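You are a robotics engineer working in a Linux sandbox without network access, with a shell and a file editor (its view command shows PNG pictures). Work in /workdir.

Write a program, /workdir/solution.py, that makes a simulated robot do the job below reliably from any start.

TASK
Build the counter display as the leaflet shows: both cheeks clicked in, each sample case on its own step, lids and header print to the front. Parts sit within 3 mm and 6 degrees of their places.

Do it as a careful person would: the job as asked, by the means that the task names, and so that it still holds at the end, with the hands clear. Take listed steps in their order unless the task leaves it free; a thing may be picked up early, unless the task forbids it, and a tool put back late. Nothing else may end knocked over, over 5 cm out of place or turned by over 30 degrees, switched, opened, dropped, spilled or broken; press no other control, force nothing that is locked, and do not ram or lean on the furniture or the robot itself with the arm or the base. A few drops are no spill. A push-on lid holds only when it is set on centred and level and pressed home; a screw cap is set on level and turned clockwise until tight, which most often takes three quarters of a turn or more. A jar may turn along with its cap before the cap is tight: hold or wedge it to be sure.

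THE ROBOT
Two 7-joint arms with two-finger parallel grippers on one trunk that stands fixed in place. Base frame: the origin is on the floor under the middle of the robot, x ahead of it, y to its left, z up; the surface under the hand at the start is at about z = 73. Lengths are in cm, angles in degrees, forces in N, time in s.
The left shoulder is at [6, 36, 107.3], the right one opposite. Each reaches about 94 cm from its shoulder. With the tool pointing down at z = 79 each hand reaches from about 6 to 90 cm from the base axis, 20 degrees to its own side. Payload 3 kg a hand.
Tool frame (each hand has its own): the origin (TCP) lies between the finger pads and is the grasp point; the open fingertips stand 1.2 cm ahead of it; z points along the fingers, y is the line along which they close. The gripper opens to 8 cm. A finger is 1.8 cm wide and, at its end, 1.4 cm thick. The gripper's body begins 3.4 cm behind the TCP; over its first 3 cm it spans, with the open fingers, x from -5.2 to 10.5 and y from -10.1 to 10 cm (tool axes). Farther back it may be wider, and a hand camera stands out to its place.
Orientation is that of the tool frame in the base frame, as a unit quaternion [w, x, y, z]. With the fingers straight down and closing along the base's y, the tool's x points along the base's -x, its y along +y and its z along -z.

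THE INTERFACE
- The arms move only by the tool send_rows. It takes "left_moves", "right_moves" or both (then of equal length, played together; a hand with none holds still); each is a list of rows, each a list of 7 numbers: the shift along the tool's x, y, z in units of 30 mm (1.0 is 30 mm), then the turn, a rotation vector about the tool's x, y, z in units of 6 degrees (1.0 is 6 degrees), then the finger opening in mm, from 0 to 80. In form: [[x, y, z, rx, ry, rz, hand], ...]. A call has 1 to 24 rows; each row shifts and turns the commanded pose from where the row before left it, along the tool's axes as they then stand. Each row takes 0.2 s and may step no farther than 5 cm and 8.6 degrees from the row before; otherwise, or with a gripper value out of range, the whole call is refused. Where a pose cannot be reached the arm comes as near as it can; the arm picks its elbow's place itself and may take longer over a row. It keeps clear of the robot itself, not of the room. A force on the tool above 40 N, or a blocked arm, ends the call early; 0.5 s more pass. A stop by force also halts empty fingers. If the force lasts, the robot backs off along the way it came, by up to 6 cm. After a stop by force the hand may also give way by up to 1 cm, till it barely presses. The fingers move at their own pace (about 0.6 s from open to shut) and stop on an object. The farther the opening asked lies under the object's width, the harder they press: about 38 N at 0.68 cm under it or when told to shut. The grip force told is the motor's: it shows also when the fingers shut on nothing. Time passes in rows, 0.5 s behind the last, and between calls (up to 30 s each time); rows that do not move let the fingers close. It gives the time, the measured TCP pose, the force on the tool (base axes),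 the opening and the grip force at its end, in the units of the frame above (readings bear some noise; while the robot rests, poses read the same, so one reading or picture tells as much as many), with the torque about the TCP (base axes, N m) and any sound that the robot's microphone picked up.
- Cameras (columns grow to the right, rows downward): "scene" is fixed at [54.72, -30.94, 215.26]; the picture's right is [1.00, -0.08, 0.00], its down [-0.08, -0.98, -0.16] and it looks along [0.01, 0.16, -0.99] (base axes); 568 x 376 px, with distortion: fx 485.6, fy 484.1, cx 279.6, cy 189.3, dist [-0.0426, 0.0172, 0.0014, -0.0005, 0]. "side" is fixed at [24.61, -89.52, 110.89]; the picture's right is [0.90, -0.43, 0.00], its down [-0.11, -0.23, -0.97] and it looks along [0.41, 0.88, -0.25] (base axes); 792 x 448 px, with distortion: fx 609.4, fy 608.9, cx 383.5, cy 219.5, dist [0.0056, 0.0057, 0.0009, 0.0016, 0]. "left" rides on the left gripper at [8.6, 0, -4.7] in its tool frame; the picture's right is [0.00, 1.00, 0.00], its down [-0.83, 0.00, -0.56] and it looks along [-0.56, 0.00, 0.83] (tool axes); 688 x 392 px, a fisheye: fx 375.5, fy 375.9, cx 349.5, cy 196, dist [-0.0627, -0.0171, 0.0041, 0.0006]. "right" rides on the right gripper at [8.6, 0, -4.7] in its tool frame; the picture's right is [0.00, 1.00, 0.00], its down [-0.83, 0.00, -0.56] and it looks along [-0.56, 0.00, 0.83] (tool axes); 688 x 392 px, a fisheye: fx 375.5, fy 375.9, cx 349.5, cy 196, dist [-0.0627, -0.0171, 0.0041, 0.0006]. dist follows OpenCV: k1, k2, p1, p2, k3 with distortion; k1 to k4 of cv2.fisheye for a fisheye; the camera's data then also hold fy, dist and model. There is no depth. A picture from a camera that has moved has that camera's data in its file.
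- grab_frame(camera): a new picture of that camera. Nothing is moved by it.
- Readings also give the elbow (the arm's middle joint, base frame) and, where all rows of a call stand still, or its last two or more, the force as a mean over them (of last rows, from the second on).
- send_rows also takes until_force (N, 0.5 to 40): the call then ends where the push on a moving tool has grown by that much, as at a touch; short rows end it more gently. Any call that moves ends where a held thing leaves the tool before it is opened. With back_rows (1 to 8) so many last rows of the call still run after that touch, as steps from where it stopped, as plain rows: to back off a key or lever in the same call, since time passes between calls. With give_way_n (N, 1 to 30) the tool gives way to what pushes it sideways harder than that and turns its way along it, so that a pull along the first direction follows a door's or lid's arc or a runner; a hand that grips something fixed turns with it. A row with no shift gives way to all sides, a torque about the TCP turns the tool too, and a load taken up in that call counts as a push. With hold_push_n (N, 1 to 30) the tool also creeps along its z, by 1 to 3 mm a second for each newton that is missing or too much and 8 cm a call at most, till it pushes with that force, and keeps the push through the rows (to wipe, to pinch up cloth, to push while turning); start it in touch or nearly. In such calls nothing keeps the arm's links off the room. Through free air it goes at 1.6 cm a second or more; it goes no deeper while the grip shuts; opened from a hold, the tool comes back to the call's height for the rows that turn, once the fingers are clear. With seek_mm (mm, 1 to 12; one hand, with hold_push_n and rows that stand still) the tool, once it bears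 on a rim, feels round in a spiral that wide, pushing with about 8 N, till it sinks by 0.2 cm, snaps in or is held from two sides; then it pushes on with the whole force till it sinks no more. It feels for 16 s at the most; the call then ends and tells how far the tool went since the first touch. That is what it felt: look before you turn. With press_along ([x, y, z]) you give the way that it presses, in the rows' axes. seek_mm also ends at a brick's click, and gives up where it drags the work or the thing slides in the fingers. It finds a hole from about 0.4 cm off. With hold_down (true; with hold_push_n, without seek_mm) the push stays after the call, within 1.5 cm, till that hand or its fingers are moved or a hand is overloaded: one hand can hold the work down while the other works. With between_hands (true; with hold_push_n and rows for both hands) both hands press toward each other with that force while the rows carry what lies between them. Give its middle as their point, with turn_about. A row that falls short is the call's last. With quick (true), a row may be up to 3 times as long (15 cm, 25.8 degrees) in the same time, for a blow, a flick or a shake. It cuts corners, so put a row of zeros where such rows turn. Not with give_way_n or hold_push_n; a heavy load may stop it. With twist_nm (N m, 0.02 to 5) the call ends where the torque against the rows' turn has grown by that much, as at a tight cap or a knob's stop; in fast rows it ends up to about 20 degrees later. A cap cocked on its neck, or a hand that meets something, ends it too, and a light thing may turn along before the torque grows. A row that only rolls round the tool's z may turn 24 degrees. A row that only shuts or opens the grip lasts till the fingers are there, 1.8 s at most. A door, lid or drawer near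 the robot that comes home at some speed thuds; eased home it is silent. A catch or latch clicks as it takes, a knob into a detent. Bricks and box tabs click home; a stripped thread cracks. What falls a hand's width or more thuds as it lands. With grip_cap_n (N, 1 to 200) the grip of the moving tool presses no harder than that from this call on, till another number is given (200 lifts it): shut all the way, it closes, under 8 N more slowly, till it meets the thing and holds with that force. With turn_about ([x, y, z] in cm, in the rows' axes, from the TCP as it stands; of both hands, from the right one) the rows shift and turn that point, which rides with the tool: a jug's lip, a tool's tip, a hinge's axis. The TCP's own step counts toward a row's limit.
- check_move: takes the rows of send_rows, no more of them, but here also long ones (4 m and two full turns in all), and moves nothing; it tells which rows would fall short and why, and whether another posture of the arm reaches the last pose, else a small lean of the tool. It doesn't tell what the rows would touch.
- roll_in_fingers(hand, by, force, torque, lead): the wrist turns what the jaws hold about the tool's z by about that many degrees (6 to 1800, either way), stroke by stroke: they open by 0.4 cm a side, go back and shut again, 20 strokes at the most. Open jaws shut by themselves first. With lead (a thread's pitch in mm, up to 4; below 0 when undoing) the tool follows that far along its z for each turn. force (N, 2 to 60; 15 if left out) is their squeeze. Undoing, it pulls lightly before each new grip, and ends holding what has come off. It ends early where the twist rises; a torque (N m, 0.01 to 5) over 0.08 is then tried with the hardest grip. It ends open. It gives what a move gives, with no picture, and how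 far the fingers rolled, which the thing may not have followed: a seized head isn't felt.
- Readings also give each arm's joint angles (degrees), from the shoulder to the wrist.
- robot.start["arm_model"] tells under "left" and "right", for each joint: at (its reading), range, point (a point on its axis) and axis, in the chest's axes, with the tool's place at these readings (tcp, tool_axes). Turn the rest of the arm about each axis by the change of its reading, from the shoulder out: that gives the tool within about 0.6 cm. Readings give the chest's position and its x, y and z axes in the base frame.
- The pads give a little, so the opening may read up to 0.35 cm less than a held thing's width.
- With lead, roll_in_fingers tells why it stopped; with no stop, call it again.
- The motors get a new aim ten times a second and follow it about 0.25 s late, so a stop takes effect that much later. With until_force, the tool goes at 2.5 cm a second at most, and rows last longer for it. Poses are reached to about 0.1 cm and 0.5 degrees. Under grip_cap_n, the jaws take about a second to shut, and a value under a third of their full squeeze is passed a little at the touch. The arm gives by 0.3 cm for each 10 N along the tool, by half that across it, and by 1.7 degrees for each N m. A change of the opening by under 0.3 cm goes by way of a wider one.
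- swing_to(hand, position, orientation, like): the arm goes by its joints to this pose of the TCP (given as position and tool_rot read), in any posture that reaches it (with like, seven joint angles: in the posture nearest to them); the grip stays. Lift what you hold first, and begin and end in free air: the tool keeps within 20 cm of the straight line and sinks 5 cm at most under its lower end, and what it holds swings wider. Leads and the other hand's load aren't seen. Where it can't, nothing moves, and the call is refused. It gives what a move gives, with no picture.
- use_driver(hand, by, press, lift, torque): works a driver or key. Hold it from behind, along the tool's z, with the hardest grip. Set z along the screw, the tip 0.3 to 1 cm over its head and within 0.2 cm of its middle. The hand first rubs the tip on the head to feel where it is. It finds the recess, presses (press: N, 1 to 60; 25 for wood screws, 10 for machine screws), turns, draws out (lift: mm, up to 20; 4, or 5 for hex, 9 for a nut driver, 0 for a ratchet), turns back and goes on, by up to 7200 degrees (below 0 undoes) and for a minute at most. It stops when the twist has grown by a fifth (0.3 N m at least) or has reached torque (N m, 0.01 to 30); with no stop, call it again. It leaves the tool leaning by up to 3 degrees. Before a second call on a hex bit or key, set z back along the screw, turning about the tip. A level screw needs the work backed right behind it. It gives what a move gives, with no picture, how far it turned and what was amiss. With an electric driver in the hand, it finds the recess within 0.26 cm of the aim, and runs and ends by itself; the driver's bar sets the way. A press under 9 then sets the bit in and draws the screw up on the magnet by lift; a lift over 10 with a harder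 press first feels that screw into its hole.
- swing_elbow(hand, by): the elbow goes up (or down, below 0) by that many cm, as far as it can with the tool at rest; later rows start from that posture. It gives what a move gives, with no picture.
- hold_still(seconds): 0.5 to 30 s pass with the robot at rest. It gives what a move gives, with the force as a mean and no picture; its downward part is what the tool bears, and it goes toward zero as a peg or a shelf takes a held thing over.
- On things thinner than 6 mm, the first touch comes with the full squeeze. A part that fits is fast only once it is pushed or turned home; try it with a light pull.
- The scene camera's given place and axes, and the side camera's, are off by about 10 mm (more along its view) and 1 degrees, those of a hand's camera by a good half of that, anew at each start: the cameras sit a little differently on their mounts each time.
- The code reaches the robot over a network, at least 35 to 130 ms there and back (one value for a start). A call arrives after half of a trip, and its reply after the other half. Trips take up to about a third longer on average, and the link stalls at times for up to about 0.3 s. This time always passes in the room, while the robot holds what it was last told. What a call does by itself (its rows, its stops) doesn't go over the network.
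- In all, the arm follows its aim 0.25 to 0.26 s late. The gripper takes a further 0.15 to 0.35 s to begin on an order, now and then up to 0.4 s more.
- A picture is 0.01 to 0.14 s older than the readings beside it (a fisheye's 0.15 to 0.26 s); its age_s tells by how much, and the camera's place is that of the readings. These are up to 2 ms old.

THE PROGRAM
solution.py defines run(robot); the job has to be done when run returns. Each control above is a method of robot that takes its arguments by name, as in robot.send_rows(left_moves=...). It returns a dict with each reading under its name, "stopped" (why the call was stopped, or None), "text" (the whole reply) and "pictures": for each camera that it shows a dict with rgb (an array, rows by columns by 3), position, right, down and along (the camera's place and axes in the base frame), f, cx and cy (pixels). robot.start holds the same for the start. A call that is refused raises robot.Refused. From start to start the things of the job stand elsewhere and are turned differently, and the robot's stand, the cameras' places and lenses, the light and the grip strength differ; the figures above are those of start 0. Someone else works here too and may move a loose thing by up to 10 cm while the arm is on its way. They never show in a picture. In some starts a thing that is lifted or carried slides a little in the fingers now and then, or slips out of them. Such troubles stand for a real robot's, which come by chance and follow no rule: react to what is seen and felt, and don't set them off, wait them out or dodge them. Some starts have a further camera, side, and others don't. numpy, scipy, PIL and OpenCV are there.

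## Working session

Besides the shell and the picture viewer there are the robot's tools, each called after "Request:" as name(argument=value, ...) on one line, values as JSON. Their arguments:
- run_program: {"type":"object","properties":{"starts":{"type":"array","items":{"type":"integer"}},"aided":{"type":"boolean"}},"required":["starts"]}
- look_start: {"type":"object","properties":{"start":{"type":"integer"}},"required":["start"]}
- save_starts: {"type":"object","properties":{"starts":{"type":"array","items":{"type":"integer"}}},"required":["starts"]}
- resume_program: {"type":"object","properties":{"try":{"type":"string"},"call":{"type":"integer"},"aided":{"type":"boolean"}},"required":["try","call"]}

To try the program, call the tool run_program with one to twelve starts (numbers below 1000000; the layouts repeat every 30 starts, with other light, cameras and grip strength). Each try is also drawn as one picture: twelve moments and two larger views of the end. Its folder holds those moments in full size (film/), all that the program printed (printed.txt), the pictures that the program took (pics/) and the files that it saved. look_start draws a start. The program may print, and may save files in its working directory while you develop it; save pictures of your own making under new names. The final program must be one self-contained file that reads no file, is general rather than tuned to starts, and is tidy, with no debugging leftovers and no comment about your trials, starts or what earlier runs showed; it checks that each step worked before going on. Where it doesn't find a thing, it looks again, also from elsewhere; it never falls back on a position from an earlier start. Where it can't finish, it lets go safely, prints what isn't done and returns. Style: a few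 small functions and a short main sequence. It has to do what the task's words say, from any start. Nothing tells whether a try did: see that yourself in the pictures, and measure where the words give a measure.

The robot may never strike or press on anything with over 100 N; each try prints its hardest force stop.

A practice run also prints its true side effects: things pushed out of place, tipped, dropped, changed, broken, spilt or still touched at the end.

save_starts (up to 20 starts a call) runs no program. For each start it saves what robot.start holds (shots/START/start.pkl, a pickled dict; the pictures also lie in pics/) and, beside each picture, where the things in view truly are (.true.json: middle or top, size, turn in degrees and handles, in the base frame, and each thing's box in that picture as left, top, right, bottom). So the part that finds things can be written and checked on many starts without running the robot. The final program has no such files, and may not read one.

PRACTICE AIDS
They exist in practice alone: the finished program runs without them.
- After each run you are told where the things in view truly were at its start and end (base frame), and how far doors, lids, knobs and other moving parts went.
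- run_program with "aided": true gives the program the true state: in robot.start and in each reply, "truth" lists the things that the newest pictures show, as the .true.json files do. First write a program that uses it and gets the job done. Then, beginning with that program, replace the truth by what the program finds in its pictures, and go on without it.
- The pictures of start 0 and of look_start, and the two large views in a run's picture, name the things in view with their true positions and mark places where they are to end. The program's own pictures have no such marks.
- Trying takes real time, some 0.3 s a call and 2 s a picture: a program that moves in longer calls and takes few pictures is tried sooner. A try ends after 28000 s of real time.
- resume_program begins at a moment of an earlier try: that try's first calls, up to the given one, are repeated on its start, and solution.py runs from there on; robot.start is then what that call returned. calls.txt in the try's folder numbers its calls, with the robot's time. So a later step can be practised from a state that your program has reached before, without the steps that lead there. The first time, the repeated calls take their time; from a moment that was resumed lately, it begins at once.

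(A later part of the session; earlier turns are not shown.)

View /workdir/v/m.png

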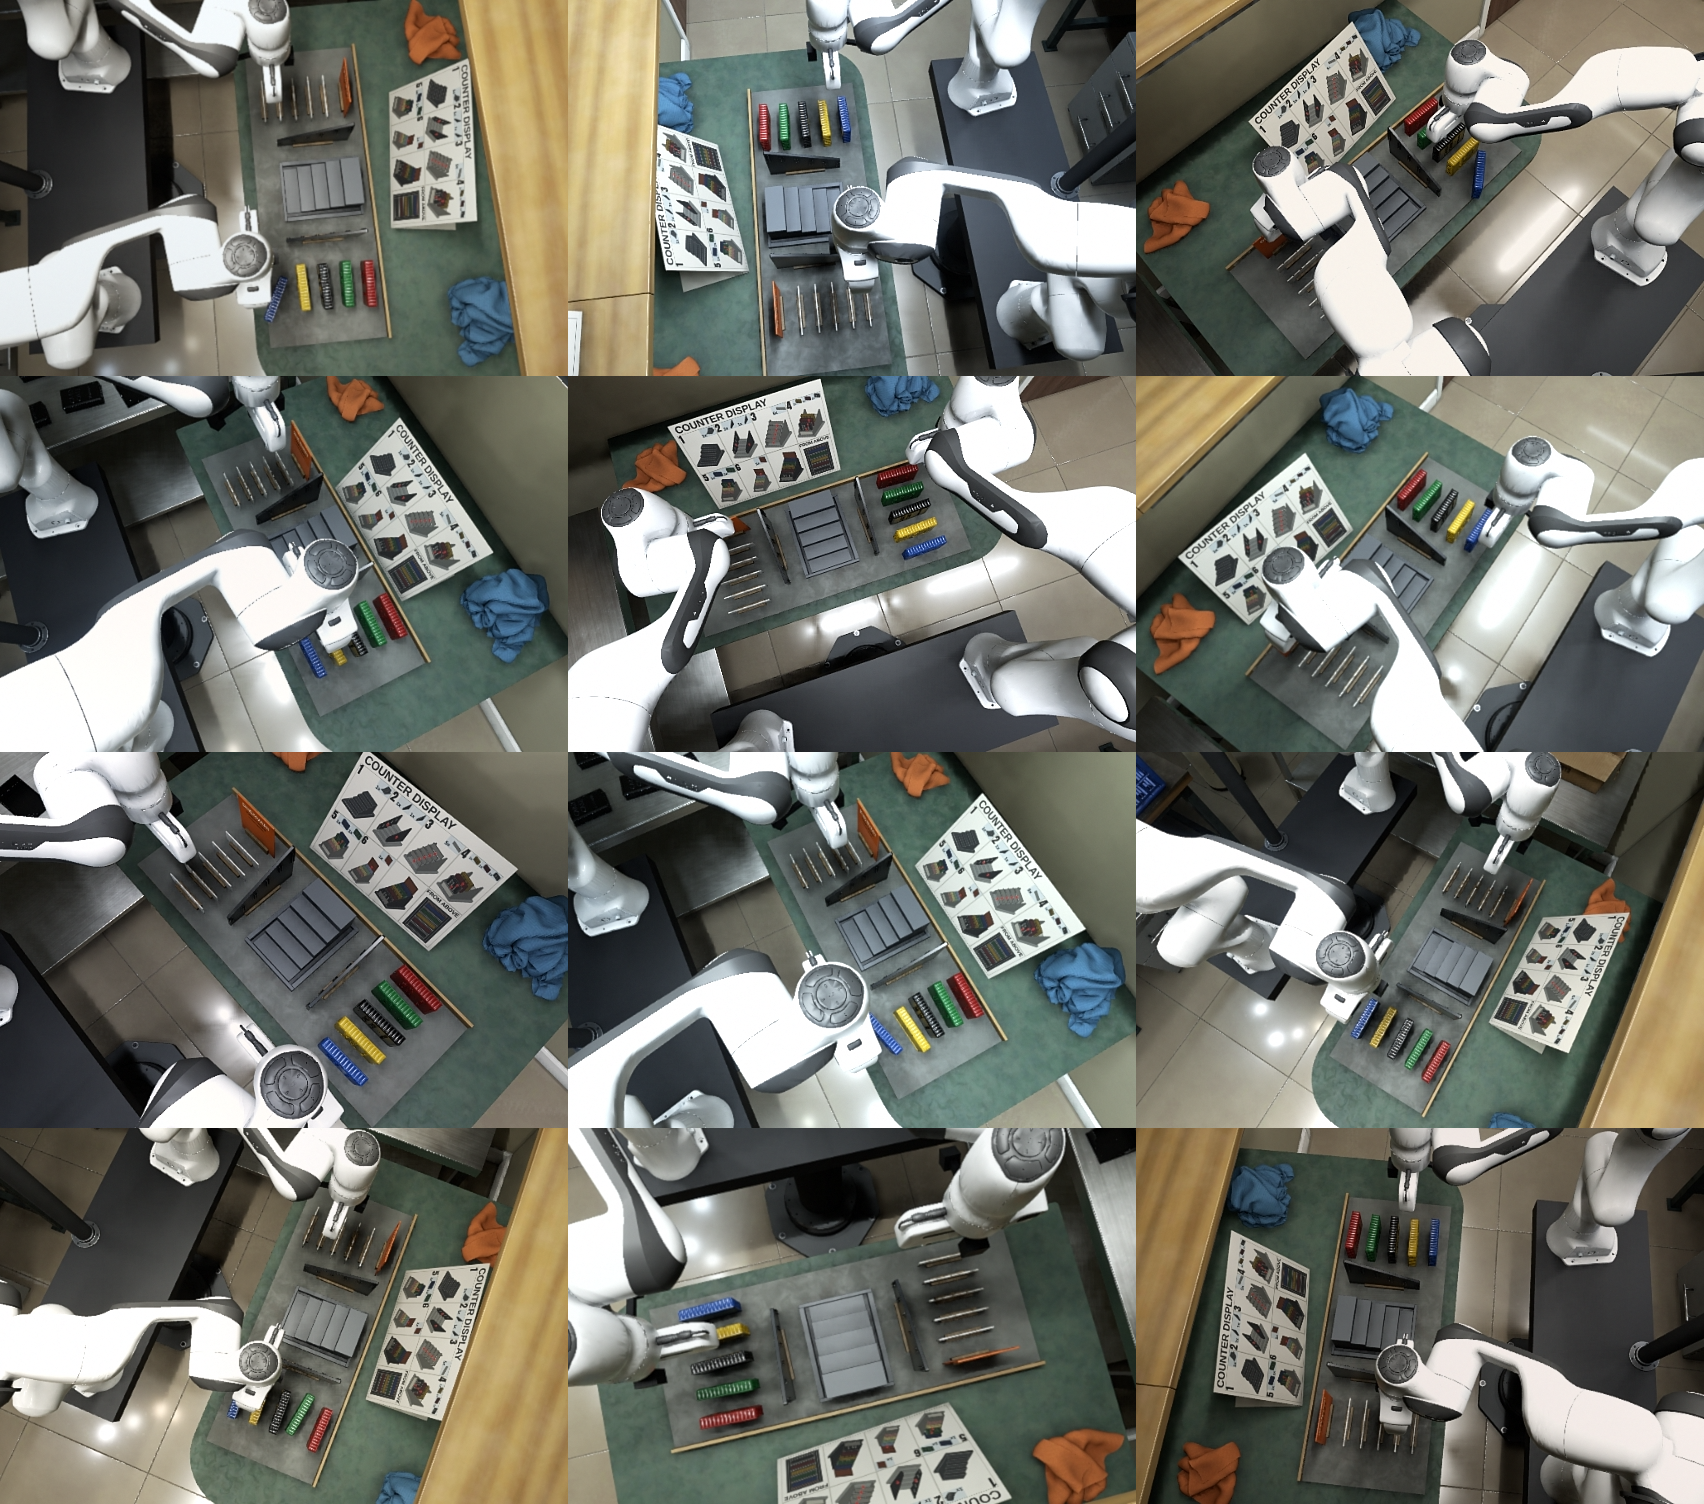

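View /workdir/v/a.png

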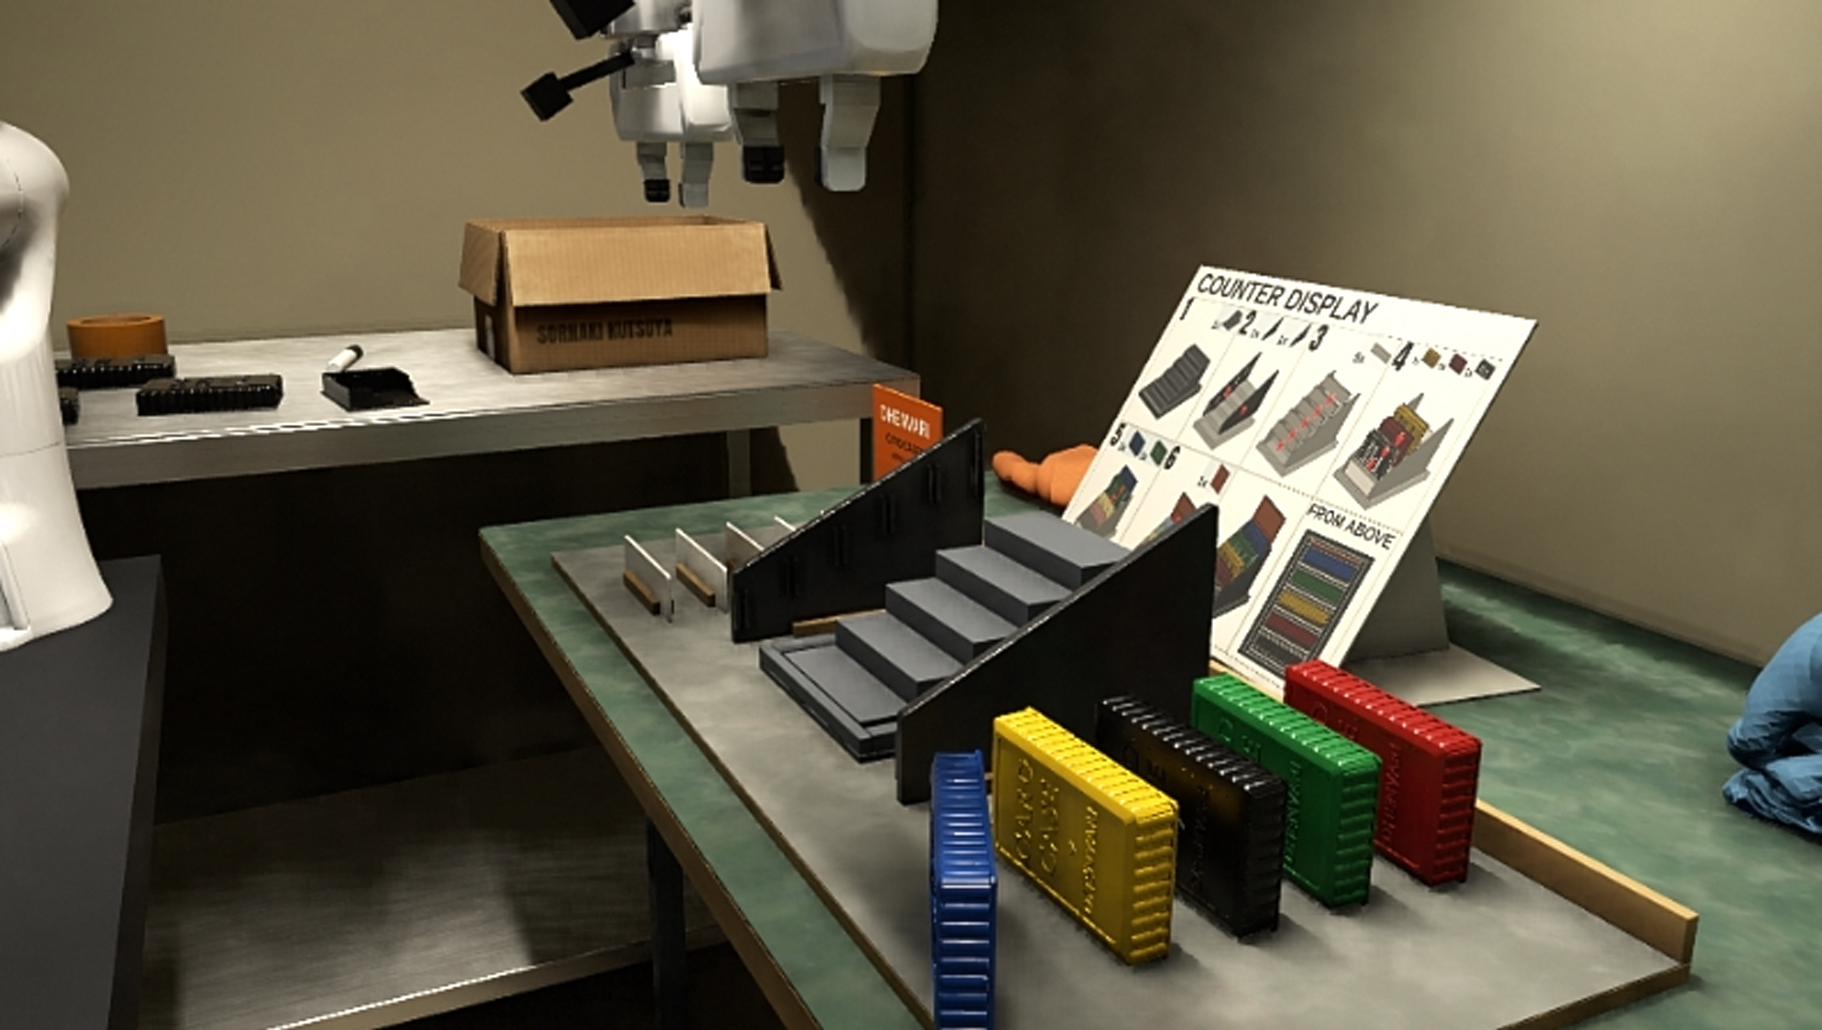

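```bash
cd /workdir; python3 -c "
import cv2,numpy as np
ims=[cv2.imread(f'shots/{s}/pics/000_scene.png') for s in range(12,30)]
ims=[cv2.resize(i,(568,376)) for i in ims]
cv2.imwrite('v/m.png',np.vstack([np.hstack(ims[i*3:i*3+3]) for i in range(3)]))
cv2.imwrite('v/m2.png',np.vstack([np.hstack(ims[i*3:i*3+3]) for i in range(3,6)]))
ims=[cv2.imread(f'shots/{s}/pics/000_side.png') for s in range(0,30)]
print([i.shape for i in ims])
ims=[cv2.resize(i,(660,373)) for i in ims]
cv2.imwrite('v/s1.png',np.vstack([np.hstack(ims[i*3:i*3+3]) for i in range(4)]))
"
python3 -c "
import json,pickle,numpy as np
for s in range(30):
    T={}
    for c in ['scene','left','right','side']:
        for t in json.load(open(f'shots/{s}/pics/000_{c}.true.json'))['things']:
            T[(t['name'],tuple(t['centre']))]=t
    F=[t for t in T.values() if 'foot' in t['name']]
    if not F:
        print(s,'nofoot',[(t['name'],t['centre'],t['yaw']) for t in T.values()]); continue
    f=np.array(F[0]['centre'])
    print(s,f[:2],' '.join(t['name'].split()[0]+str(np.round(np.array(t['centre'])-f,1)[:2].tolist()).replace(' ','')+str(int(t['yaw'])) for t in sorted(T.values(),key=lambda t:t['name']) if 'case' in t['name'] or 'leaf' in t['name'] or 'head' in t['name']))
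    d=pickle.load(open(f'shots/{s}/start.pkl','rb'))
    print('    ',[(c,p['rgb'].shape[:2],p['f'],p['model']) for c,p in d['pictures'].items() if c!='side'])
"
```

```text
[(448, 792, 3), (448, 792, 3), (448, 792, 3), (448, 792, 3), (448, 792, 3), (448, 792, 3), (448, 792, 3), (448, 792, 3), (448, 792, 3), (448, 792, 3), (448, 792, 3), (448, 792, 3), (448, 792, 3), (448, 792, 3), (448, 792, 3), (448, 792, 3), (448, 792, 3), (448, 792, 3), (448, 792, 3), (448, 792, 3), (448, 792, 3), (448, 792, 3), (448, 792, 3), (448, 792, 3), (448, 792, 3), (448, 792, 3), (448, 792, 3), (448, 792, 3), (448, 792, 3), (448, 792, 3)]
0 [67.8 -9.5] black[-2.3,-28.0]-88 blue[-16.1,-30.1]-116 green[3.8,-27.9]-92 header[9.3,27.5]-90 red[9.9,-28.3]-92 yellow[-8.4,-27.7]-88
     [('scene', (376, 568), 485.6, 'radial'), ('right', (392, 688), 375.5, 'fisheye'), ('left', (392, 688), 375.5, 'fisheye')]
1 [62.8  0.5] black[-2.3,-28.0]-88 blue[-14.5,-28.4]-88 green[3.8,-27.9]-92 header[9.3,27.5]-90 red[9.9,-28.3]-92 yellow[-8.4,-27.7]-88
     [('scene', (376, 568), 485.6, 'radial'), ('right', (392, 688), 375.5, 'fisheye'), ('left', (392, 688), 375.5, 'fisheye')]
2 [62.8  5.5] black[-2.3,-28.0]-88 blue[-15.9,-26.4]-53 green[3.8,-27.9]-92 header[9.3,27.5]-90 leaflet[29.5,-7.5]-82 red[9.9,-28.3]-92 yellow[-8.4,-27.7]-88
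     [('scene', (376, 568), 485.6, 'radial'), ('right', (392, 688), 375.5, 'fisheye'), ('left', (392, 688), 375.5, 'fisheye')]
3 [67.8 -9.5] black[-2.3,-28.0]-88 blue[-14.5,-28.4]-88 green[3.8,-27.9]-92 header[9.3,27.5]-90 red[9.9,-28.4]-92 yellow[-8.4,-27.7]-88
     [('scene', (376, 568), 353.5, 'radial'), ('right', (392, 688), 375.5, 'fisheye'), ('left', (392, 688), 375.5, 'fisheye')]
4 [57.8  0.5] black[-2.3,-28.0]-88 blue[-14.5,-28.4]-88 green[3.8,-27.9]-92 header[9.3,27.5]-90 leaflet[29.2,8.3]-90 red[9.9,-28.3]-92 yellow[-8.4,-27.7]-88
     [('scene', (376, 568), 342.3, 'radial'), ('right', (392, 688), 375.5, 'fisheye'), ('left', (392, 688), 375.5, 'fisheye')]
5 [67.8 -4.5] black[-2.3,-28.0]-88 blue[-14.5,-28.4]-88 green[3.8,-27.9]-92 header[9.3,27.5]-90 red[9.9,-28.3]-92 yellow[-8.4,-27.7]-88
     [('scene', (376, 568), 485.6, 'radial'), ('right', (392, 688), 375.5, 'fisheye'), ('left', (392, 688), 375.5, 'fisheye')]
6 [72.8 -4.5] black[-2.3,-28.0]-88 blue[-14.5,-28.4]-88 green[3.8,-27.9]-92 header[9.3,27.5]-90 red[9.9,-28.3]-92 yellow[-8.4,-27.7]-88
     [('scene', (376, 568), 425.7, 'radial'), ('right', (392, 688), 375.5, 'fisheye'), ('left', (392, 688), 375.5, 'fisheye')]
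7 [72.8 -9.5] black[-2.3,-28.0]-88 blue[-15.1,-26.8]-76 green[3.8,-27.9]-92 header[9.3,27.5]-90 red[9.9,-28.3]-92 yellow[-7.5,-29.3]95
     [('scene', (376, 568), 345.8, 'radial'), ('right', (392, 688), 375.5, 'fisheye'), ('left', (392, 688), 375.5, 'fisheye')]
8 [62.8 -9.5] black[-2.3,-28.0]-88 blue[-14.5,-28.4]-88 green[3.8,-27.9]-92 header[9.3,27.5]-90 leaflet[29.6,10.9]-91 red[9.9,-28.3]-92 yellow[-8.4,-27.7]-88
     [('scene', (376, 568), 320.7, 'radial'), ('right', (392, 688), 375.5, 'fisheye'), ('left', (392, 688), 375.5, 'fisheye')]
9 [62.8  0.5] black[-2.3,-28.0]-88 blue[-14.5,-28.4]-88 green[3.3,-26.5]81 header[9.3,27.5]-90 red[9.9,-28.3]-92 yellow[-8.4,-27.7]-88
     [('scene', (376, 568), 459.9, 'radial'), ('right', (392, 688), 375.5, 'fisheye'), ('left', (392, 688), 375.5, 'fisheye')]
10 [62.8 -4.5] black[-2.3,-28.0]-88 blue[-14.5,-28.4]-88 green[3.8,-27.9]-92 header[9.3,27.5]-90 red[9.9,-28.3]-92 yellow[-8.4,-27.7]-88
     [('scene', (376, 568), 438.1, 'radial'), ('right', (392, 688), 375.5, 'fisheye'), ('left', (392, 688), 375.5, 'fisheye')]
11 [62.8  0.5] black[-2.3,-28.0]-88 blue[-14.5,-28.4]-88 green[3.8,-27.9]-92 header[9.3,27.5]-90 red[9.9,-28.3]-92 yellow[-8.4,-27.7]-88
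     [('scene', (376, 568), 485.6, 'radial'), ('right', (392, 688), 375.5, 'fisheye'), ('left', (392, 688), 375.5, 'fisheye')]
12 [67.8 -9.5] black[-2.3,-28.0]-88 blue[-14.5,-28.4]-88 green[3.8,-27.9]-92 header[9.3,27.5]-90 red[9.9,-28.3]-92 yellow[-8.4,-27.7]-88
     [('scene', (376, 568), 444.9, 'radial'), ('right', (392, 688), 375.5, 'fisheye'), ('left', (392, 688), 375.5, 'fisheye')]
13 [57.8 -9.5] black[-2.3,-28.0]-88 blue[-13.1,-26.9]-97 green[3.8,-27.9]-92 header[9.3,27.5]-90 leaflet[27.4,5.1]-90 red[9.9,-28.4]-92 yellow[-8.4,-27.7]-88
     [('scene', (376, 568), 485.6, 'radial'), ('right', (392, 688), 375.5, 'fisheye'), ('left', (392, 688), 375.5, 'fisheye')]
14 [52.8 -9.5] black[-2.3,-28.0]-88 blue[-14.5,-28.4]-88 green[3.8,-27.9]-92 header[9.3,27.5]-90 red[9.9,-28.3]-92 yellow[-8.4,-27.7]-88
     [('scene', (376, 568), 449.5, 'radial'), ('right', (392, 688), 375.5, 'fisheye'), ('left', (392, 688), 375.5, 'fisheye')]
15 [52.8 -4.5] black[-2.3,-28.0]-88 blue[-14.5,-28.4]-88 green[3.8,-27.9]-92 header[9.3,27.5]-90 leaflet[28.5,12.5]-90 red[9.9,-28.3]-92 yellow[-8.4,-27.7]-88
     [('scene', (376, 568), 300.2, 'radial'), ('right', (392, 688), 375.5, 'fisheye'), ('left', (392, 688), 375.5, 'fisheye')]
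16 [67.8 -9.5] black[-2.4,-29.7]-109 blue[-14.5,-28.4]-88 green[3.8,-27.9]-92 header[9.3,27.5]-90 red[9.9,-28.3]-92 yellow[-8.4,-27.7]-88
     [('scene', (376, 568), 462.1, 'radial'), ('right', (392, 688), 375.5, 'fisheye'), ('left', (392, 688), 375.5, 'fisheye')]
17 [62.8  0.5] black[-2.3,-28.0]-88 blue[-14.5,-28.4]-88 green[3.8,-27.9]-92 header[9.3,27.5]-90 leaflet[31.3,-4.0]-89 red[9.9,-28.3]-92 yellow[-7.4,-28.9]90
     [('scene', (376, 568), 431.7, 'radial'), ('right', (392, 688), 375.5, 'fisheye'), ('left', (392, 688), 375.5, 'fisheye')]
18 [57.8  0.5] black[-2.3,-28.0]-88 blue[-14.5,-28.4]-88 green[2.3,-30.0]85 header[9.3,27.5]-90 red[11.0,-31.2]-81 yellow[-8.4,-27.7]-88
     [('scene', (376, 568), 372.0, 'radial'), ('right', (392, 688), 375.5, 'fisheye'), ('left', (392, 688), 375.5, 'fisheye')]
19 [62.8 -9.5] black[-2.3,-28.0]-88 blue[-14.5,-28.4]-88 green[3.8,-27.9]-92 header[9.3,27.5]-90 leaflet[30.9,7.1]-97 red[9.9,-28.3]-92 yellow[-8.4,-27.7]-88
     [('scene', (376, 568), 403.0, 'radial'), ('right', (392, 688), 375.5, 'fisheye'), ('left', (392, 688), 375.5, 'fisheye')]
20 nofoot [('display lip', [58.3, 18.0, 76.1], -90.0), ('display lip', [62.9, 18.0, 76.1], -90.0), ('display lip', [67.5, 18.0, 76.1], -90.0), ('display lip', [72.1, 18.0, 76.1], -90.0), ('display lip', [76.7, 18.0, 76.1], -90.0), ('black sample case', [70.5, -37.5, 78.2], -88.0), ('red sample case', [82.7, -37.8, 78.2], -92.0), ('yellow sample case', [64.4, -37.2, 78.2], -88.0), ('green sample case', [76.6, -37.4, 78.2], -92.0), ('blue sample case', [58.3, -37.9, 78.2], -88.0), ('header card', [82.1, 18.0, 81.8], -90.0), ('left cheek', [71.8, 4.8, 82.0], -90.0), ('right cheek', [71.8, -23.8, 82.0], -90.0)]
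21 [72.8 -4.5] black[-2.3,-28.0]-88 blue[-14.5,-28.4]-88 green[3.8,-27.9]-92 header[9.3,27.5]-90 red[9.9,-28.3]-92 yellow[-8.4,-27.7]-88
     [('scene', (376, 568), 378.4, 'radial'), ('right', (392, 688), 375.5, 'fisheye'), ('left', (392, 688), 375.5, 'fisheye')]
22 [62.8  5.5] black[-2.3,-28.0]-88 blue[-14.5,-28.4]-88 green[2.3,-31.8]92 header[9.3,27.5]-90 red[9.6,-26.4]79 yellow[-8.4,-27.7]-88
     [('scene', (376, 568), 485.6, 'radial'), ('right', (392, 688), 375.5, 'fisheye'), ('left', (392, 688), 375.5, 'fisheye')]
23 [72.8 -9.5] black[-2.6,-26.3]86 blue[-14.5,-28.4]-88 green[3.8,-27.9]-92 header[9.3,27.5]-90 red[9.9,-28.4]-92 yellow[-9.0,-25.9]87
     [('scene', (376, 568), 364.4, 'radial'), ('right', (392, 688), 375.5, 'fisheye'), ('left', (392, 688), 375.5, 'fisheye')]
24 [62.8 -4.5] black[-2.3,-28.0]-88 blue[-14.5,-28.4]-88 green[3.8,-27.9]-92 header[9.3,27.5]-90 leaflet[28.2,-3.6]-95 red[9.9,-28.4]-92 yellow[-7.3,-27.2]-87
     [('scene', (376, 568), 361.9, 'radial'), ('right', (392, 688), 375.5, 'fisheye'), ('left', (392, 688), 375.5, 'fisheye')]
25 [62.8  0.5] black[-2.3,-28.0]-88 blue[-14.5,-28.4]-88 green[3.8,-27.9]-92 header[9.3,27.5]-90 red[9.9,-28.3]-92 yellow[-8.4,-27.7]-88
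     [('scene', (376, 568), 485.6, 'radial'), ('right', (392, 688), 375.5, 'fisheye'), ('left', (392, 688), 375.5, 'fisheye')]
26 [67.8 -9.5] black[-2.3,-28.0]-88 blue[-14.5,-28.4]-88 green[2.2,-31.4]-94 header[9.3,27.5]-90 red[9.9,-28.4]-92 yellow[-8.4,-27.7]-88
     [('scene', (376, 568), 421.3, 'radial'), ('right', (392, 688), 375.5, 'fisheye'), ('left', (392, 688), 375.5, 'fisheye')]
27 [67.8 -9.5] black[-2.3,-28.0]-88 blue[-14.5,-28.4]-88 green[3.8,-27.9]-92 header[9.3,27.5]-90 red[9.9,-28.3]-92 yellow[-8.4,-27.7]-88
     [('scene', (376, 568), 325.1, 'radial'), ('right', (392, 688), 375.5, 'fisheye'), ('left', (392, 688), 375.5, 'fisheye')]
28 [72.8  5.5] black[-2.3,-28.0]-88 blue[-14.5,-28.4]-88 green[3.8,-27.9]-92 header[9.3,27.5]-90 red[9.9,-28.3]-92 yellow[-8.4,-27.7]-88
     [('scene', (376, 568), 468.5, 'radial'), ('right', (392, 688), 375.5, 'fisheye'), ('left', (392, 688), 375.5, 'fisheye')]
29 [67.8  0.5] black[-2.3,-28.0]-88 blue[-13.9,-29.6]-89 green[4.7,-31.5]92 header[9.3,27.5]-90 red[9.9,-28.3]-92 yellow[-8.4,-27.7]-88
     [('scene', (376, 568), 478.0, 'radial'), ('right', (392, 688), 375.5, 'fisheye'), ('left', (392, 688), 375.5, 'fisheye')]
```

View /workdir/v/m.png

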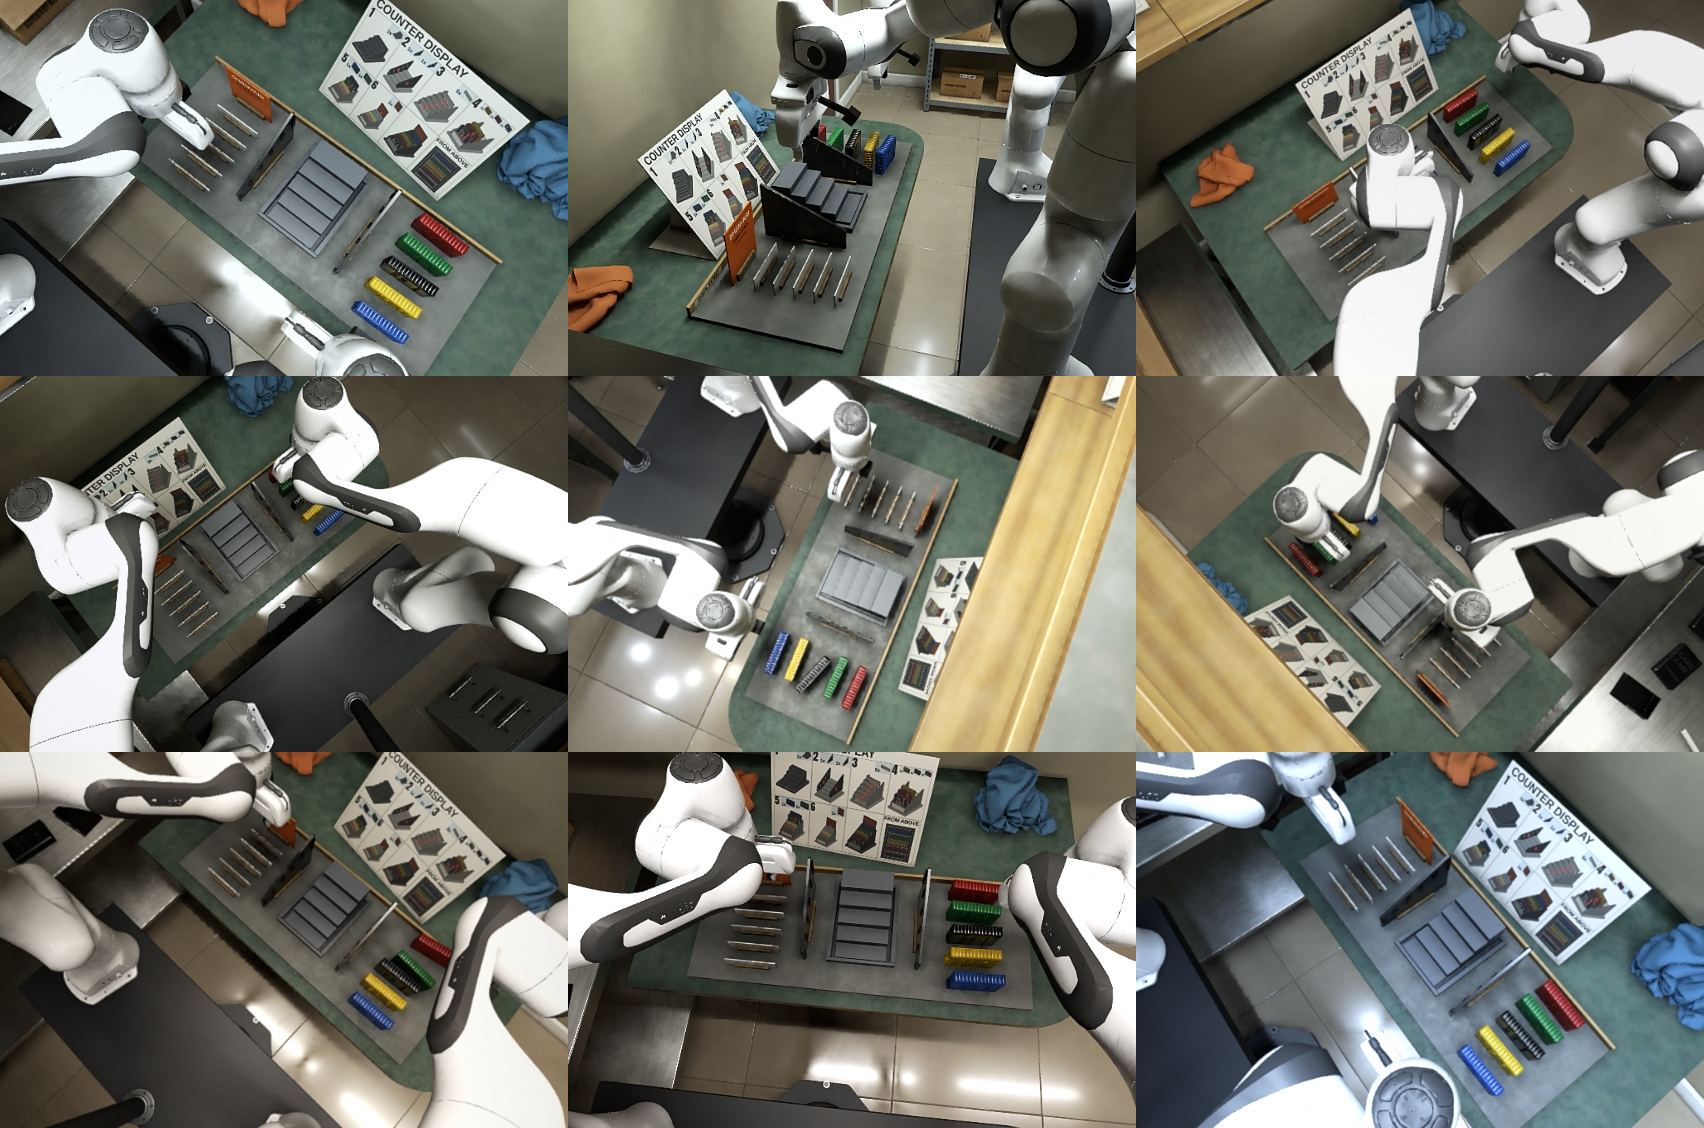

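View /workdir/v/s1.png

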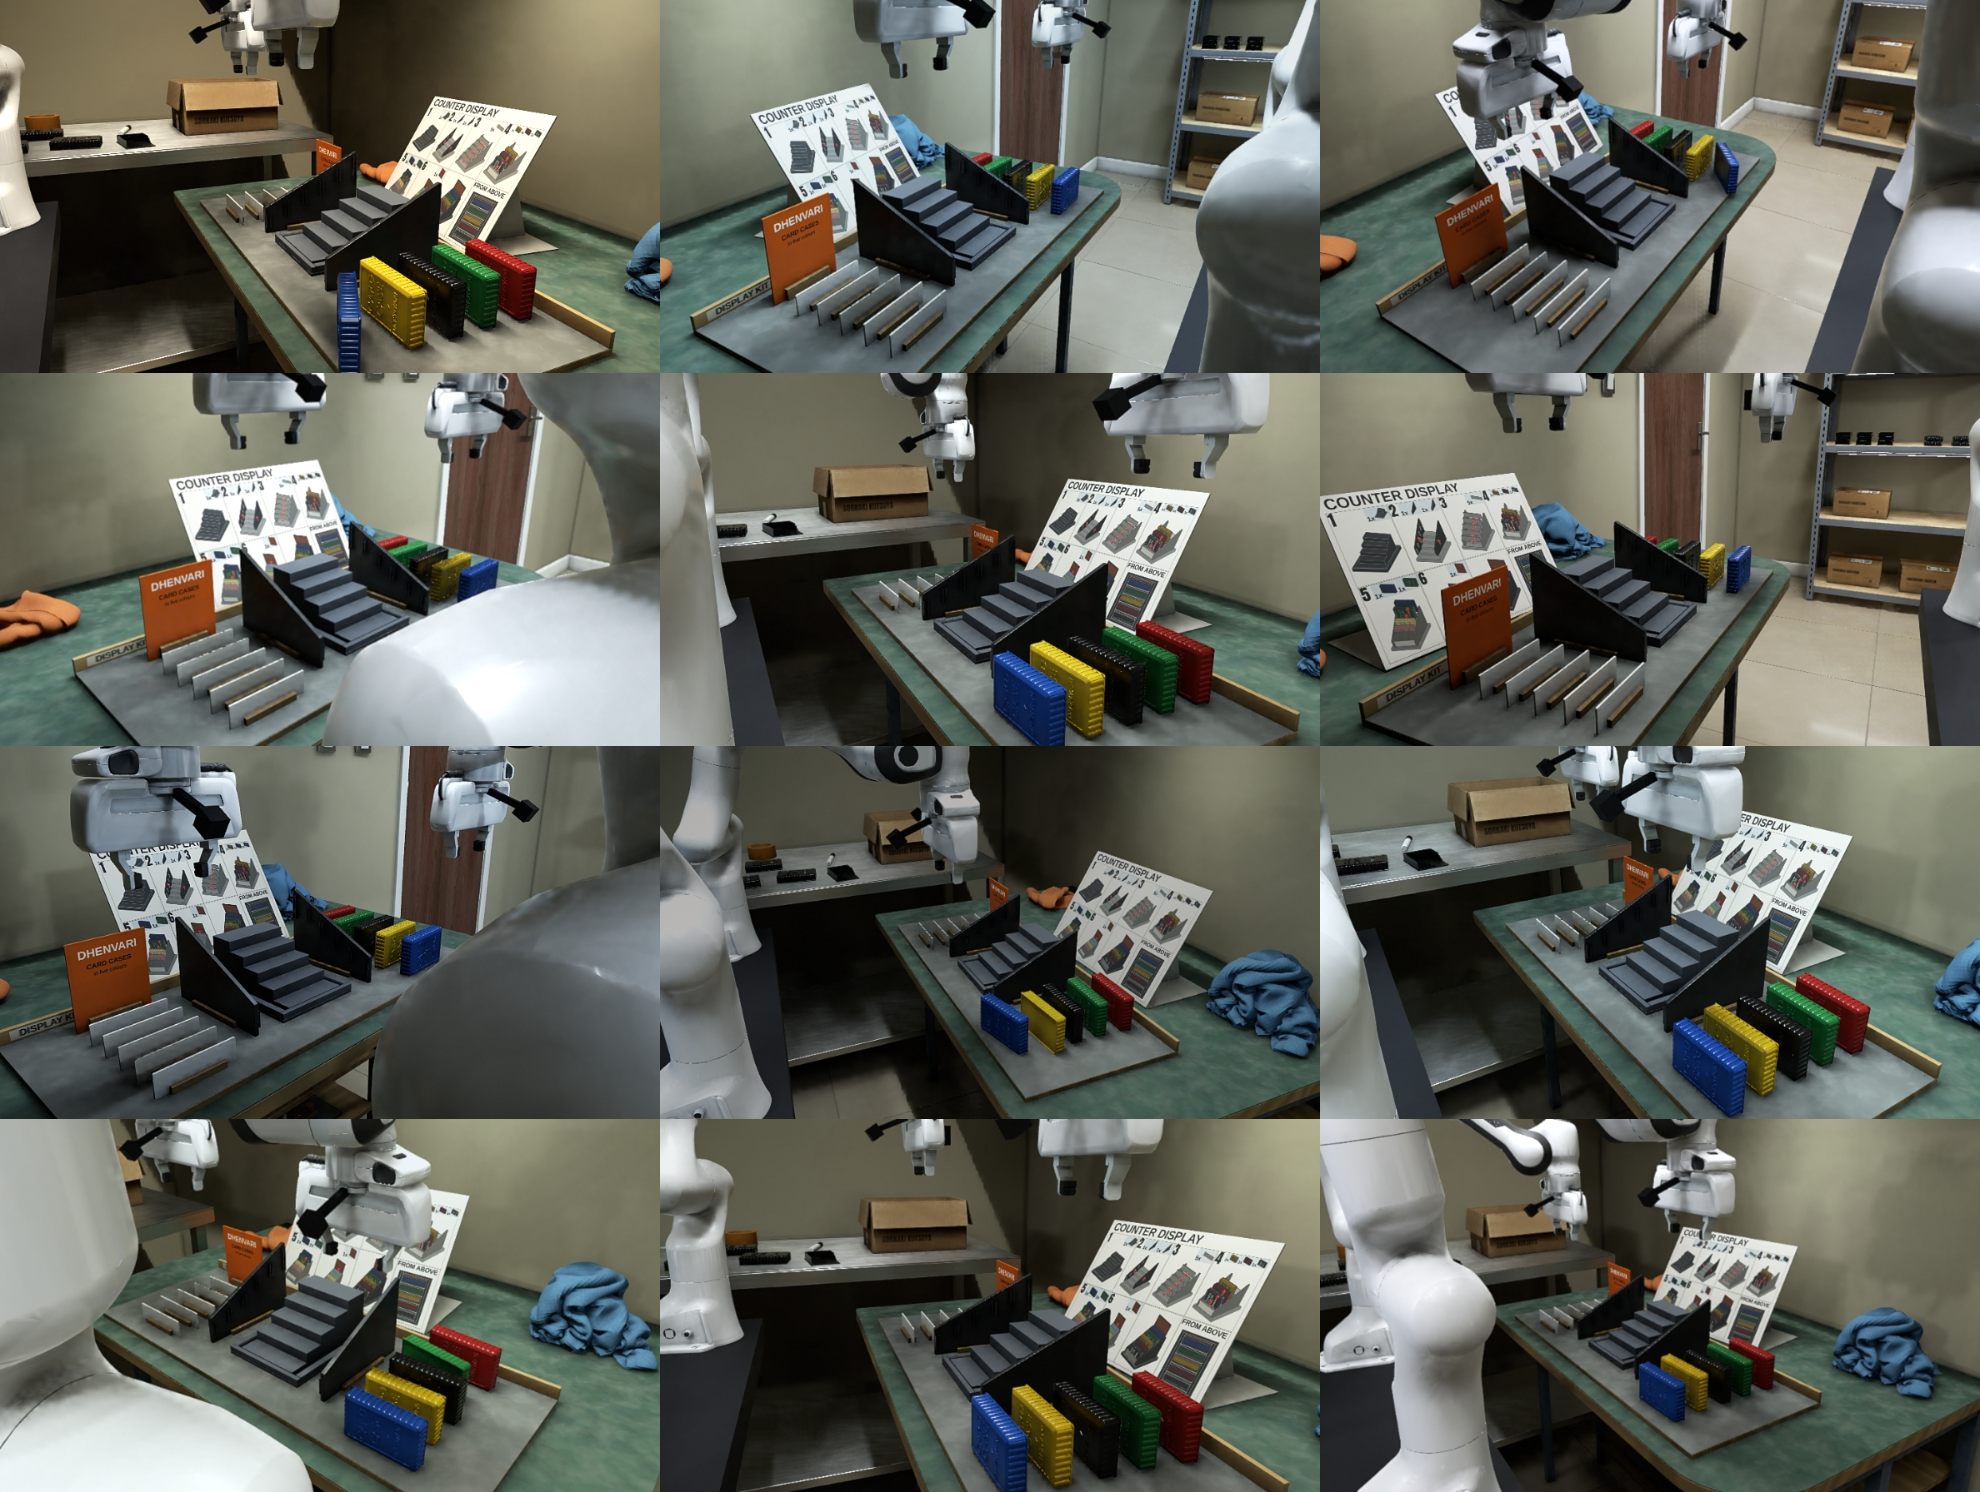

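```bash
cd /workdir; cat > lib0.py <<'EOF'
import numpy as np, cv2, math, pickle
from scipy.spatial.transform import Rotation as Rot

def quat_R(q):
    return Rot.from_quat([q[1],q[2],q[3],q[0]]).as_matrix()
DOWN=np.diag([-1.0,1.0,-1.0])
def Rz(d): return Rot.from_euler('z',d,degrees=True).as_matrix()
def Ry(d): return Rot.from_euler('y',d,degrees=True).as_matrix()
def Rx(d): return Rot.from_euler('x',d,degrees=True).as_matrix()

class Bot:
    def __init__(s,robot):
        s.r=robot; s.last=robot.start; s.open={'left':80,'right':80}; s.n=0
        s.truth=robot.start.get('truth')
    def pose(s,h):
        return np.array(s.last[h+'_position'],float), quat_R(s.last[h+'_tool_rot'])
    def rows(s,h,p,R,w,step=4.0,turn=8.0,frm=None):
        p0,R0=frm or s.pose(h)
        rv=Rot.from_matrix(R0.T@R).as_rotvec()
        n=max(1,math.ceil(np.linalg.norm(p-p0)/step),math.ceil(np.degrees(np.linalg.norm(rv))/turn))
        out=[]
        for i in range(n):
            Ri=R0@Rot.from_rotvec(rv*i/n).as_matrix()
            out.append([*(Ri.T@(p-p0)/n/3.0),*(np.degrees(rv)/n/6.0),w])
        return [[float(x) for x in r] for r in out]
    def send(s,h,rows,**k):
        for i in range(0,len(rows),24):
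            s.last=s.r.send_rows(**{h+'_moves':rows[i:i+24]},**k)
            if s.last['stopped']: print('STOP',s.last['stopped']); break
        return s.last
    def move(s,h,p,R=None,w=None,step=4.0,**k):
        if w is not None: s.open[h]=w
        if R is None: R=s.pose(h)[1]
        p=np.array(p,float)
        r=s.send(h,s.rows(h,p,R,s.open[h],step),**k)
        q,Q=s.pose(h)
        print(h,'->',np.round(p,2),'err',np.round(q-p,2),np.round(np.degrees(Rot.from_matrix(Q@R.T).as_rotvec()),2),'F',r[h+'_ft_force'],'T',r[h+'_ft_torque'],'w',r[h+'_width'],'t',r['t'],list(r.get('pictures',{})),r['stopped'])
        return r
    def snap(s,h,name=None):
        r=s.r.grab_frame(camera=h)
        pic=r['pictures'][h]
        if name:
            pickle.dump(dict(pic=pic,last={k:v for k,v in s.last.items() if k!='pictures'},truth=r.get('truth')),open(name+'.pkl','wb'))
        return pic
    def cam_at(s,h,eye,R):
        return s.move(h,np.array(eye)-R@np.array([8.6,0,-4.7]),R)
    def look(s,h,target,dist,R):
        al=R@np.array([-0.562,0,0.827])
        return s.cam_at(h,np.array(target)-al*dist,R)
EOF
cat > main.py <<'EOF'
def run(robot):
    b=Bot(robot)
    print(robot.start.keys())
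    F=np.array([57.8,0.5,74.2])
    r=b.move('left',[45,40,110],DOWN)
    print(r['text']); print(r.keys())
    # leaflet
    L=np.array([87,8.8,86.3])
    b.move('right',[50,-5,110],DOWN)
    R=Ry(-20)@DOWN
    b.look('right',L,32,R); b.snap('right','leaf0')
    r=robot.grab_frame(camera='right'); print(r['text'],r.keys())
    for i,(dy,dz) in enumerate([(10,5),(-10,5),(-10,-3),(10,-3)]):
        b.look('right',L+[dz*0.7,dy,dz],21,R); b.snap('right','leaf%d'%(i+1))
    b.move('right',[55,0,110],DOWN)
    R=Ry(34)@DOWN
    b.look('right',F+[0,0,0],30,R); b.snap('right','top0')
    b.look('right',F+[-6,0,0],24,R); b.snap('right','top1')
    b.look('right',F+[6,0,0],29,R); b.snap('right','top2')
    b.look('right',F+[-6,0,2],22,DOWN); b.snap('right','fr0')
    b.move('right',[55,0,110],DOWN)
    R=Rz(90)@DOWN
    b.look('right',F+[0,14,8],24,R); b.snap('right','chk0')
    b.look('right',F+[-5,14,4],20,R); b.snap('right','chk1')
    b.look('right',F+[5,14,10],18,R); b.snap('right','chk2')
    b.look('right',F+[-4,-7,2],26,R); b.snap('right','side0')
    print(b.last['text'])
EOF
cat lib0.py main.py > solution.py
```

```text
(no output)
```

Request:
run_program(starts=[4], aided=true)

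```text
start 4: the program ran to its end; ended at 35 s after 31 calls; force stops 0; side effects: none; picture: runs/003_start4/film.png
truly, at the start (base frame, cm): display lip middle [43.3, 28.0, 76.1], turned -90.0 degrees; display lip middle [47.9, 28.0, 76.1], turned -90.0 degrees; display lip middle [52.5, 28.0, 76.1], turned -90.0 degrees; display lip middle [57.1, 28.0, 76.1], turned -90.0 degrees; display lip middle [61.7, 28.0, 76.1], turned -90.0 degrees; black sample case middle [55.5, -27.5, 78.2], turned -88.0 degrees; red sample case middle [67.7, -27.8, 78.2], turned -92.0 degrees; yellow sample case middle [49.4, -27.2, 78.2], turned -88.0 degrees; green sample case middle [61.6, -27.4, 78.2], turned -92.0 degrees; blue sample case middle [43.3, -27.9, 78.2], turned -88.0 degrees; header card middle [67.1, 28.0, 81.8], turned -90.0 degrees; left cheek middle [56.8, 14.8, 82.0], turned -90.0 degrees; right cheek middle [56.8, -13.8, 82.0], turned -90.0 degrees; stepped display foot middle [57.8, 0.5, 79.1], turned -90.0 degrees; display kit board middle [55.8, 0.5, 74.8], turned -90.0 degrees; leaflet middle [87.0, 8.8, 86.3], turned -90.0 degrees
truly, at the end (base frame, cm): display lip middle [43.3, 28.0, 76.1], turned -90.0 degrees; display lip middle [47.9, 28.0, 76.1], turned -90.0 degrees; display lip middle [52.5, 28.0, 76.1], turned -90.0 degrees; display lip middle [57.1, 28.0, 76.1], turned -90.0 degrees; display lip middle [61.7, 28.0, 76.1], turned -90.0 degrees; black sample case middle [55.5, -27.5, 78.2], turned -88.0 degrees; red sample case middle [67.7, -27.8, 78.2], turned -92.0 degrees; yellow sample case middle [49.4, -27.2, 78.2], turned -88.0 degrees; green sample case middle [61.6, -27.4, 78.2], turned -92.0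 degrees; blue sample case middle [43.3, -27.9, 78.2], turned -88.0 degrees; header card middle [67.1, 28.0, 81.8], turned -90.0 degrees; left cheek middle [56.8, 14.8, 82.0], turned -90.0 degrees; right cheek middle [56.8, -13.8, 82.0], turned -90.0 degrees; stepped display foot middle [57.8, 0.5, 79.1], turned -90.0 degrees; display kit board middle [55.8, 0.5, 74.8], turned -90.0 degrees; leaflet middle [87.0, 8.8, 86.3], turned -90.0 degrees
102.11] err [-0.05  0.01 -0.05] [0.3  0.3  0.29] F [-0.7, 1.3, 0.5] T [-0.05, 0.0, 0.0] w 8.03 t 9.5 [] None
right -> [77.56 -1.2  94.11] err [ 0.02 -0.02  0.12] [-0.17 -0.28 -0.38] F [-0.1, 0.2, -0.3] T [-0.03, 0.01, -0.01] w 8.03 t 10.9 [] None
right -> [77.56 18.8  94.11] err [-0.02 -7.03 -0.04] [ 0.04  0.08 -0.23] F [-0.6, 0.0, -0.4] T [0.02, -0.02, -0.01] w 8.03 t 13.2 [] None
right -> [ 55.   0. 110.] err [-0.09 -0.1  -0.04] [ 0.11 -0.34  0.11] F [0.5, -0.1, 0.2] T [0.03, 0.0, 0.0] w 8.03 t 15.9 [] None
right -> [62.2   0.5  95.49] err [ 0.08 -0.05  0.1 ] [-0.14  0.44 -0.08] F [-0.6, -1.6, -0.6] T [0.01, -0.01, -0.03] w 8.03 t 17.6 [] None
right -> [56.22  0.5  89.49] err [-0.05 -0.02 -0.06] [-0.14 -0.06 -0.08] F [-0.2, -0.8, 0.2] T [0.03, -0.03, 0.0] w 8.03 t 19.7 [] None
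right -> [68.2   0.5  94.49] err [-3.48  0.1  -1.52] [-0.14 -0.17 -0.08] F [-0.2, -0.6, 0.2] T [-0.02, 0.05, 0.02] w 8.03 t 21.2 [] None
right -> [48.04  0.5  89.69] err [ 0.   -0.07  0.05] [0.46 0.11 0.23] F [0.5, 0.5, 0.1] T [0.02, 0.0, -0.03] w 8.03 t 24.2 [] None
right -> [ 55.   0. 110.] err [-0.02  0.1  -0.04] [-0.46  0.23 -0.23] F [-0.1, -0.5, -0.5] T [0.02, 0.01, 0.01] w 8.03 t 26.9 [] None
right -> [57.8   9.61 97.35] err [-0.04  0.14  0.04] [ 0.32 -0.32  0.4 ] F [0.3, -0.1, 0.4] T [0.01, 0.0, 0.01] w 8.03 t 29.8 [] None
right -> [52.8  11.86 90.04] err [-0.01 -0.15 -0.1 ] [-0.24 -0.08 -0.32] F [0.8, -0.2, 0.3] T [-0.03, -0.02, 0.01] w 8.03 t 31.1 [] None
right -> [62.8  12.98 94.39] err [-0.08  0.06 -0.01] [-0.24  0.41  0.32] F [0.1, -0.5, -0.3] T [0.01, -0.02, 0.02] w 8.03 t 32.4 [] None
right -> [ 53.8  -12.51  93.  ] err [-0.13  0.16  0.03] [ 0.24 -0.41  0.  ] F [-0.5, 0.9, 0.1] T [0.01, 0.02, 0.0] w 8.03 t 34.5 [] None
t: 34.5
left_position: [45.1, 39.89, 110.05]
left_tool_rot: [0.0, 0.0, 1.0, 0.0]
left_ft_force: [0.9, 0.5, 0.5]
left_ft_torque: [0.01, 0.02, 0.0]
left_width: 8.01
left_grip_force: 0.1
left_joint angles: [0.0, -28.8, -5.1, 142.9, -2.6, 65.9, -3.3]
left_elbow: [-1.74, 36.57, 139.08]
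right_position: [53.67, -12.35, 93.03]
right_tool_rot: [-0.004, 0.707, -0.707, 0.001]
right_ft_force: [-0.5, 0.9, 0.1]
right_ft_torque: [0.01, 0.02, 0.0]
right_width: 8.03
right_grip_force: 0.0
right_joint angles: [-0.7, 9.6, 27.1, 130.5, -6.5, 40.6, -59.0]
right_elbow: [18.53, -32.42, 137.47]
right joints allow a turn about the tool's z of: [180.0, -180.0]
chest position: [0.02, 0.02, 107.3]
chest axes: [[1.0, -0.0001, -0.0001], [0.0001, 1.0, -0.0001], [0.0001, 0.0001, 1.0]]
```

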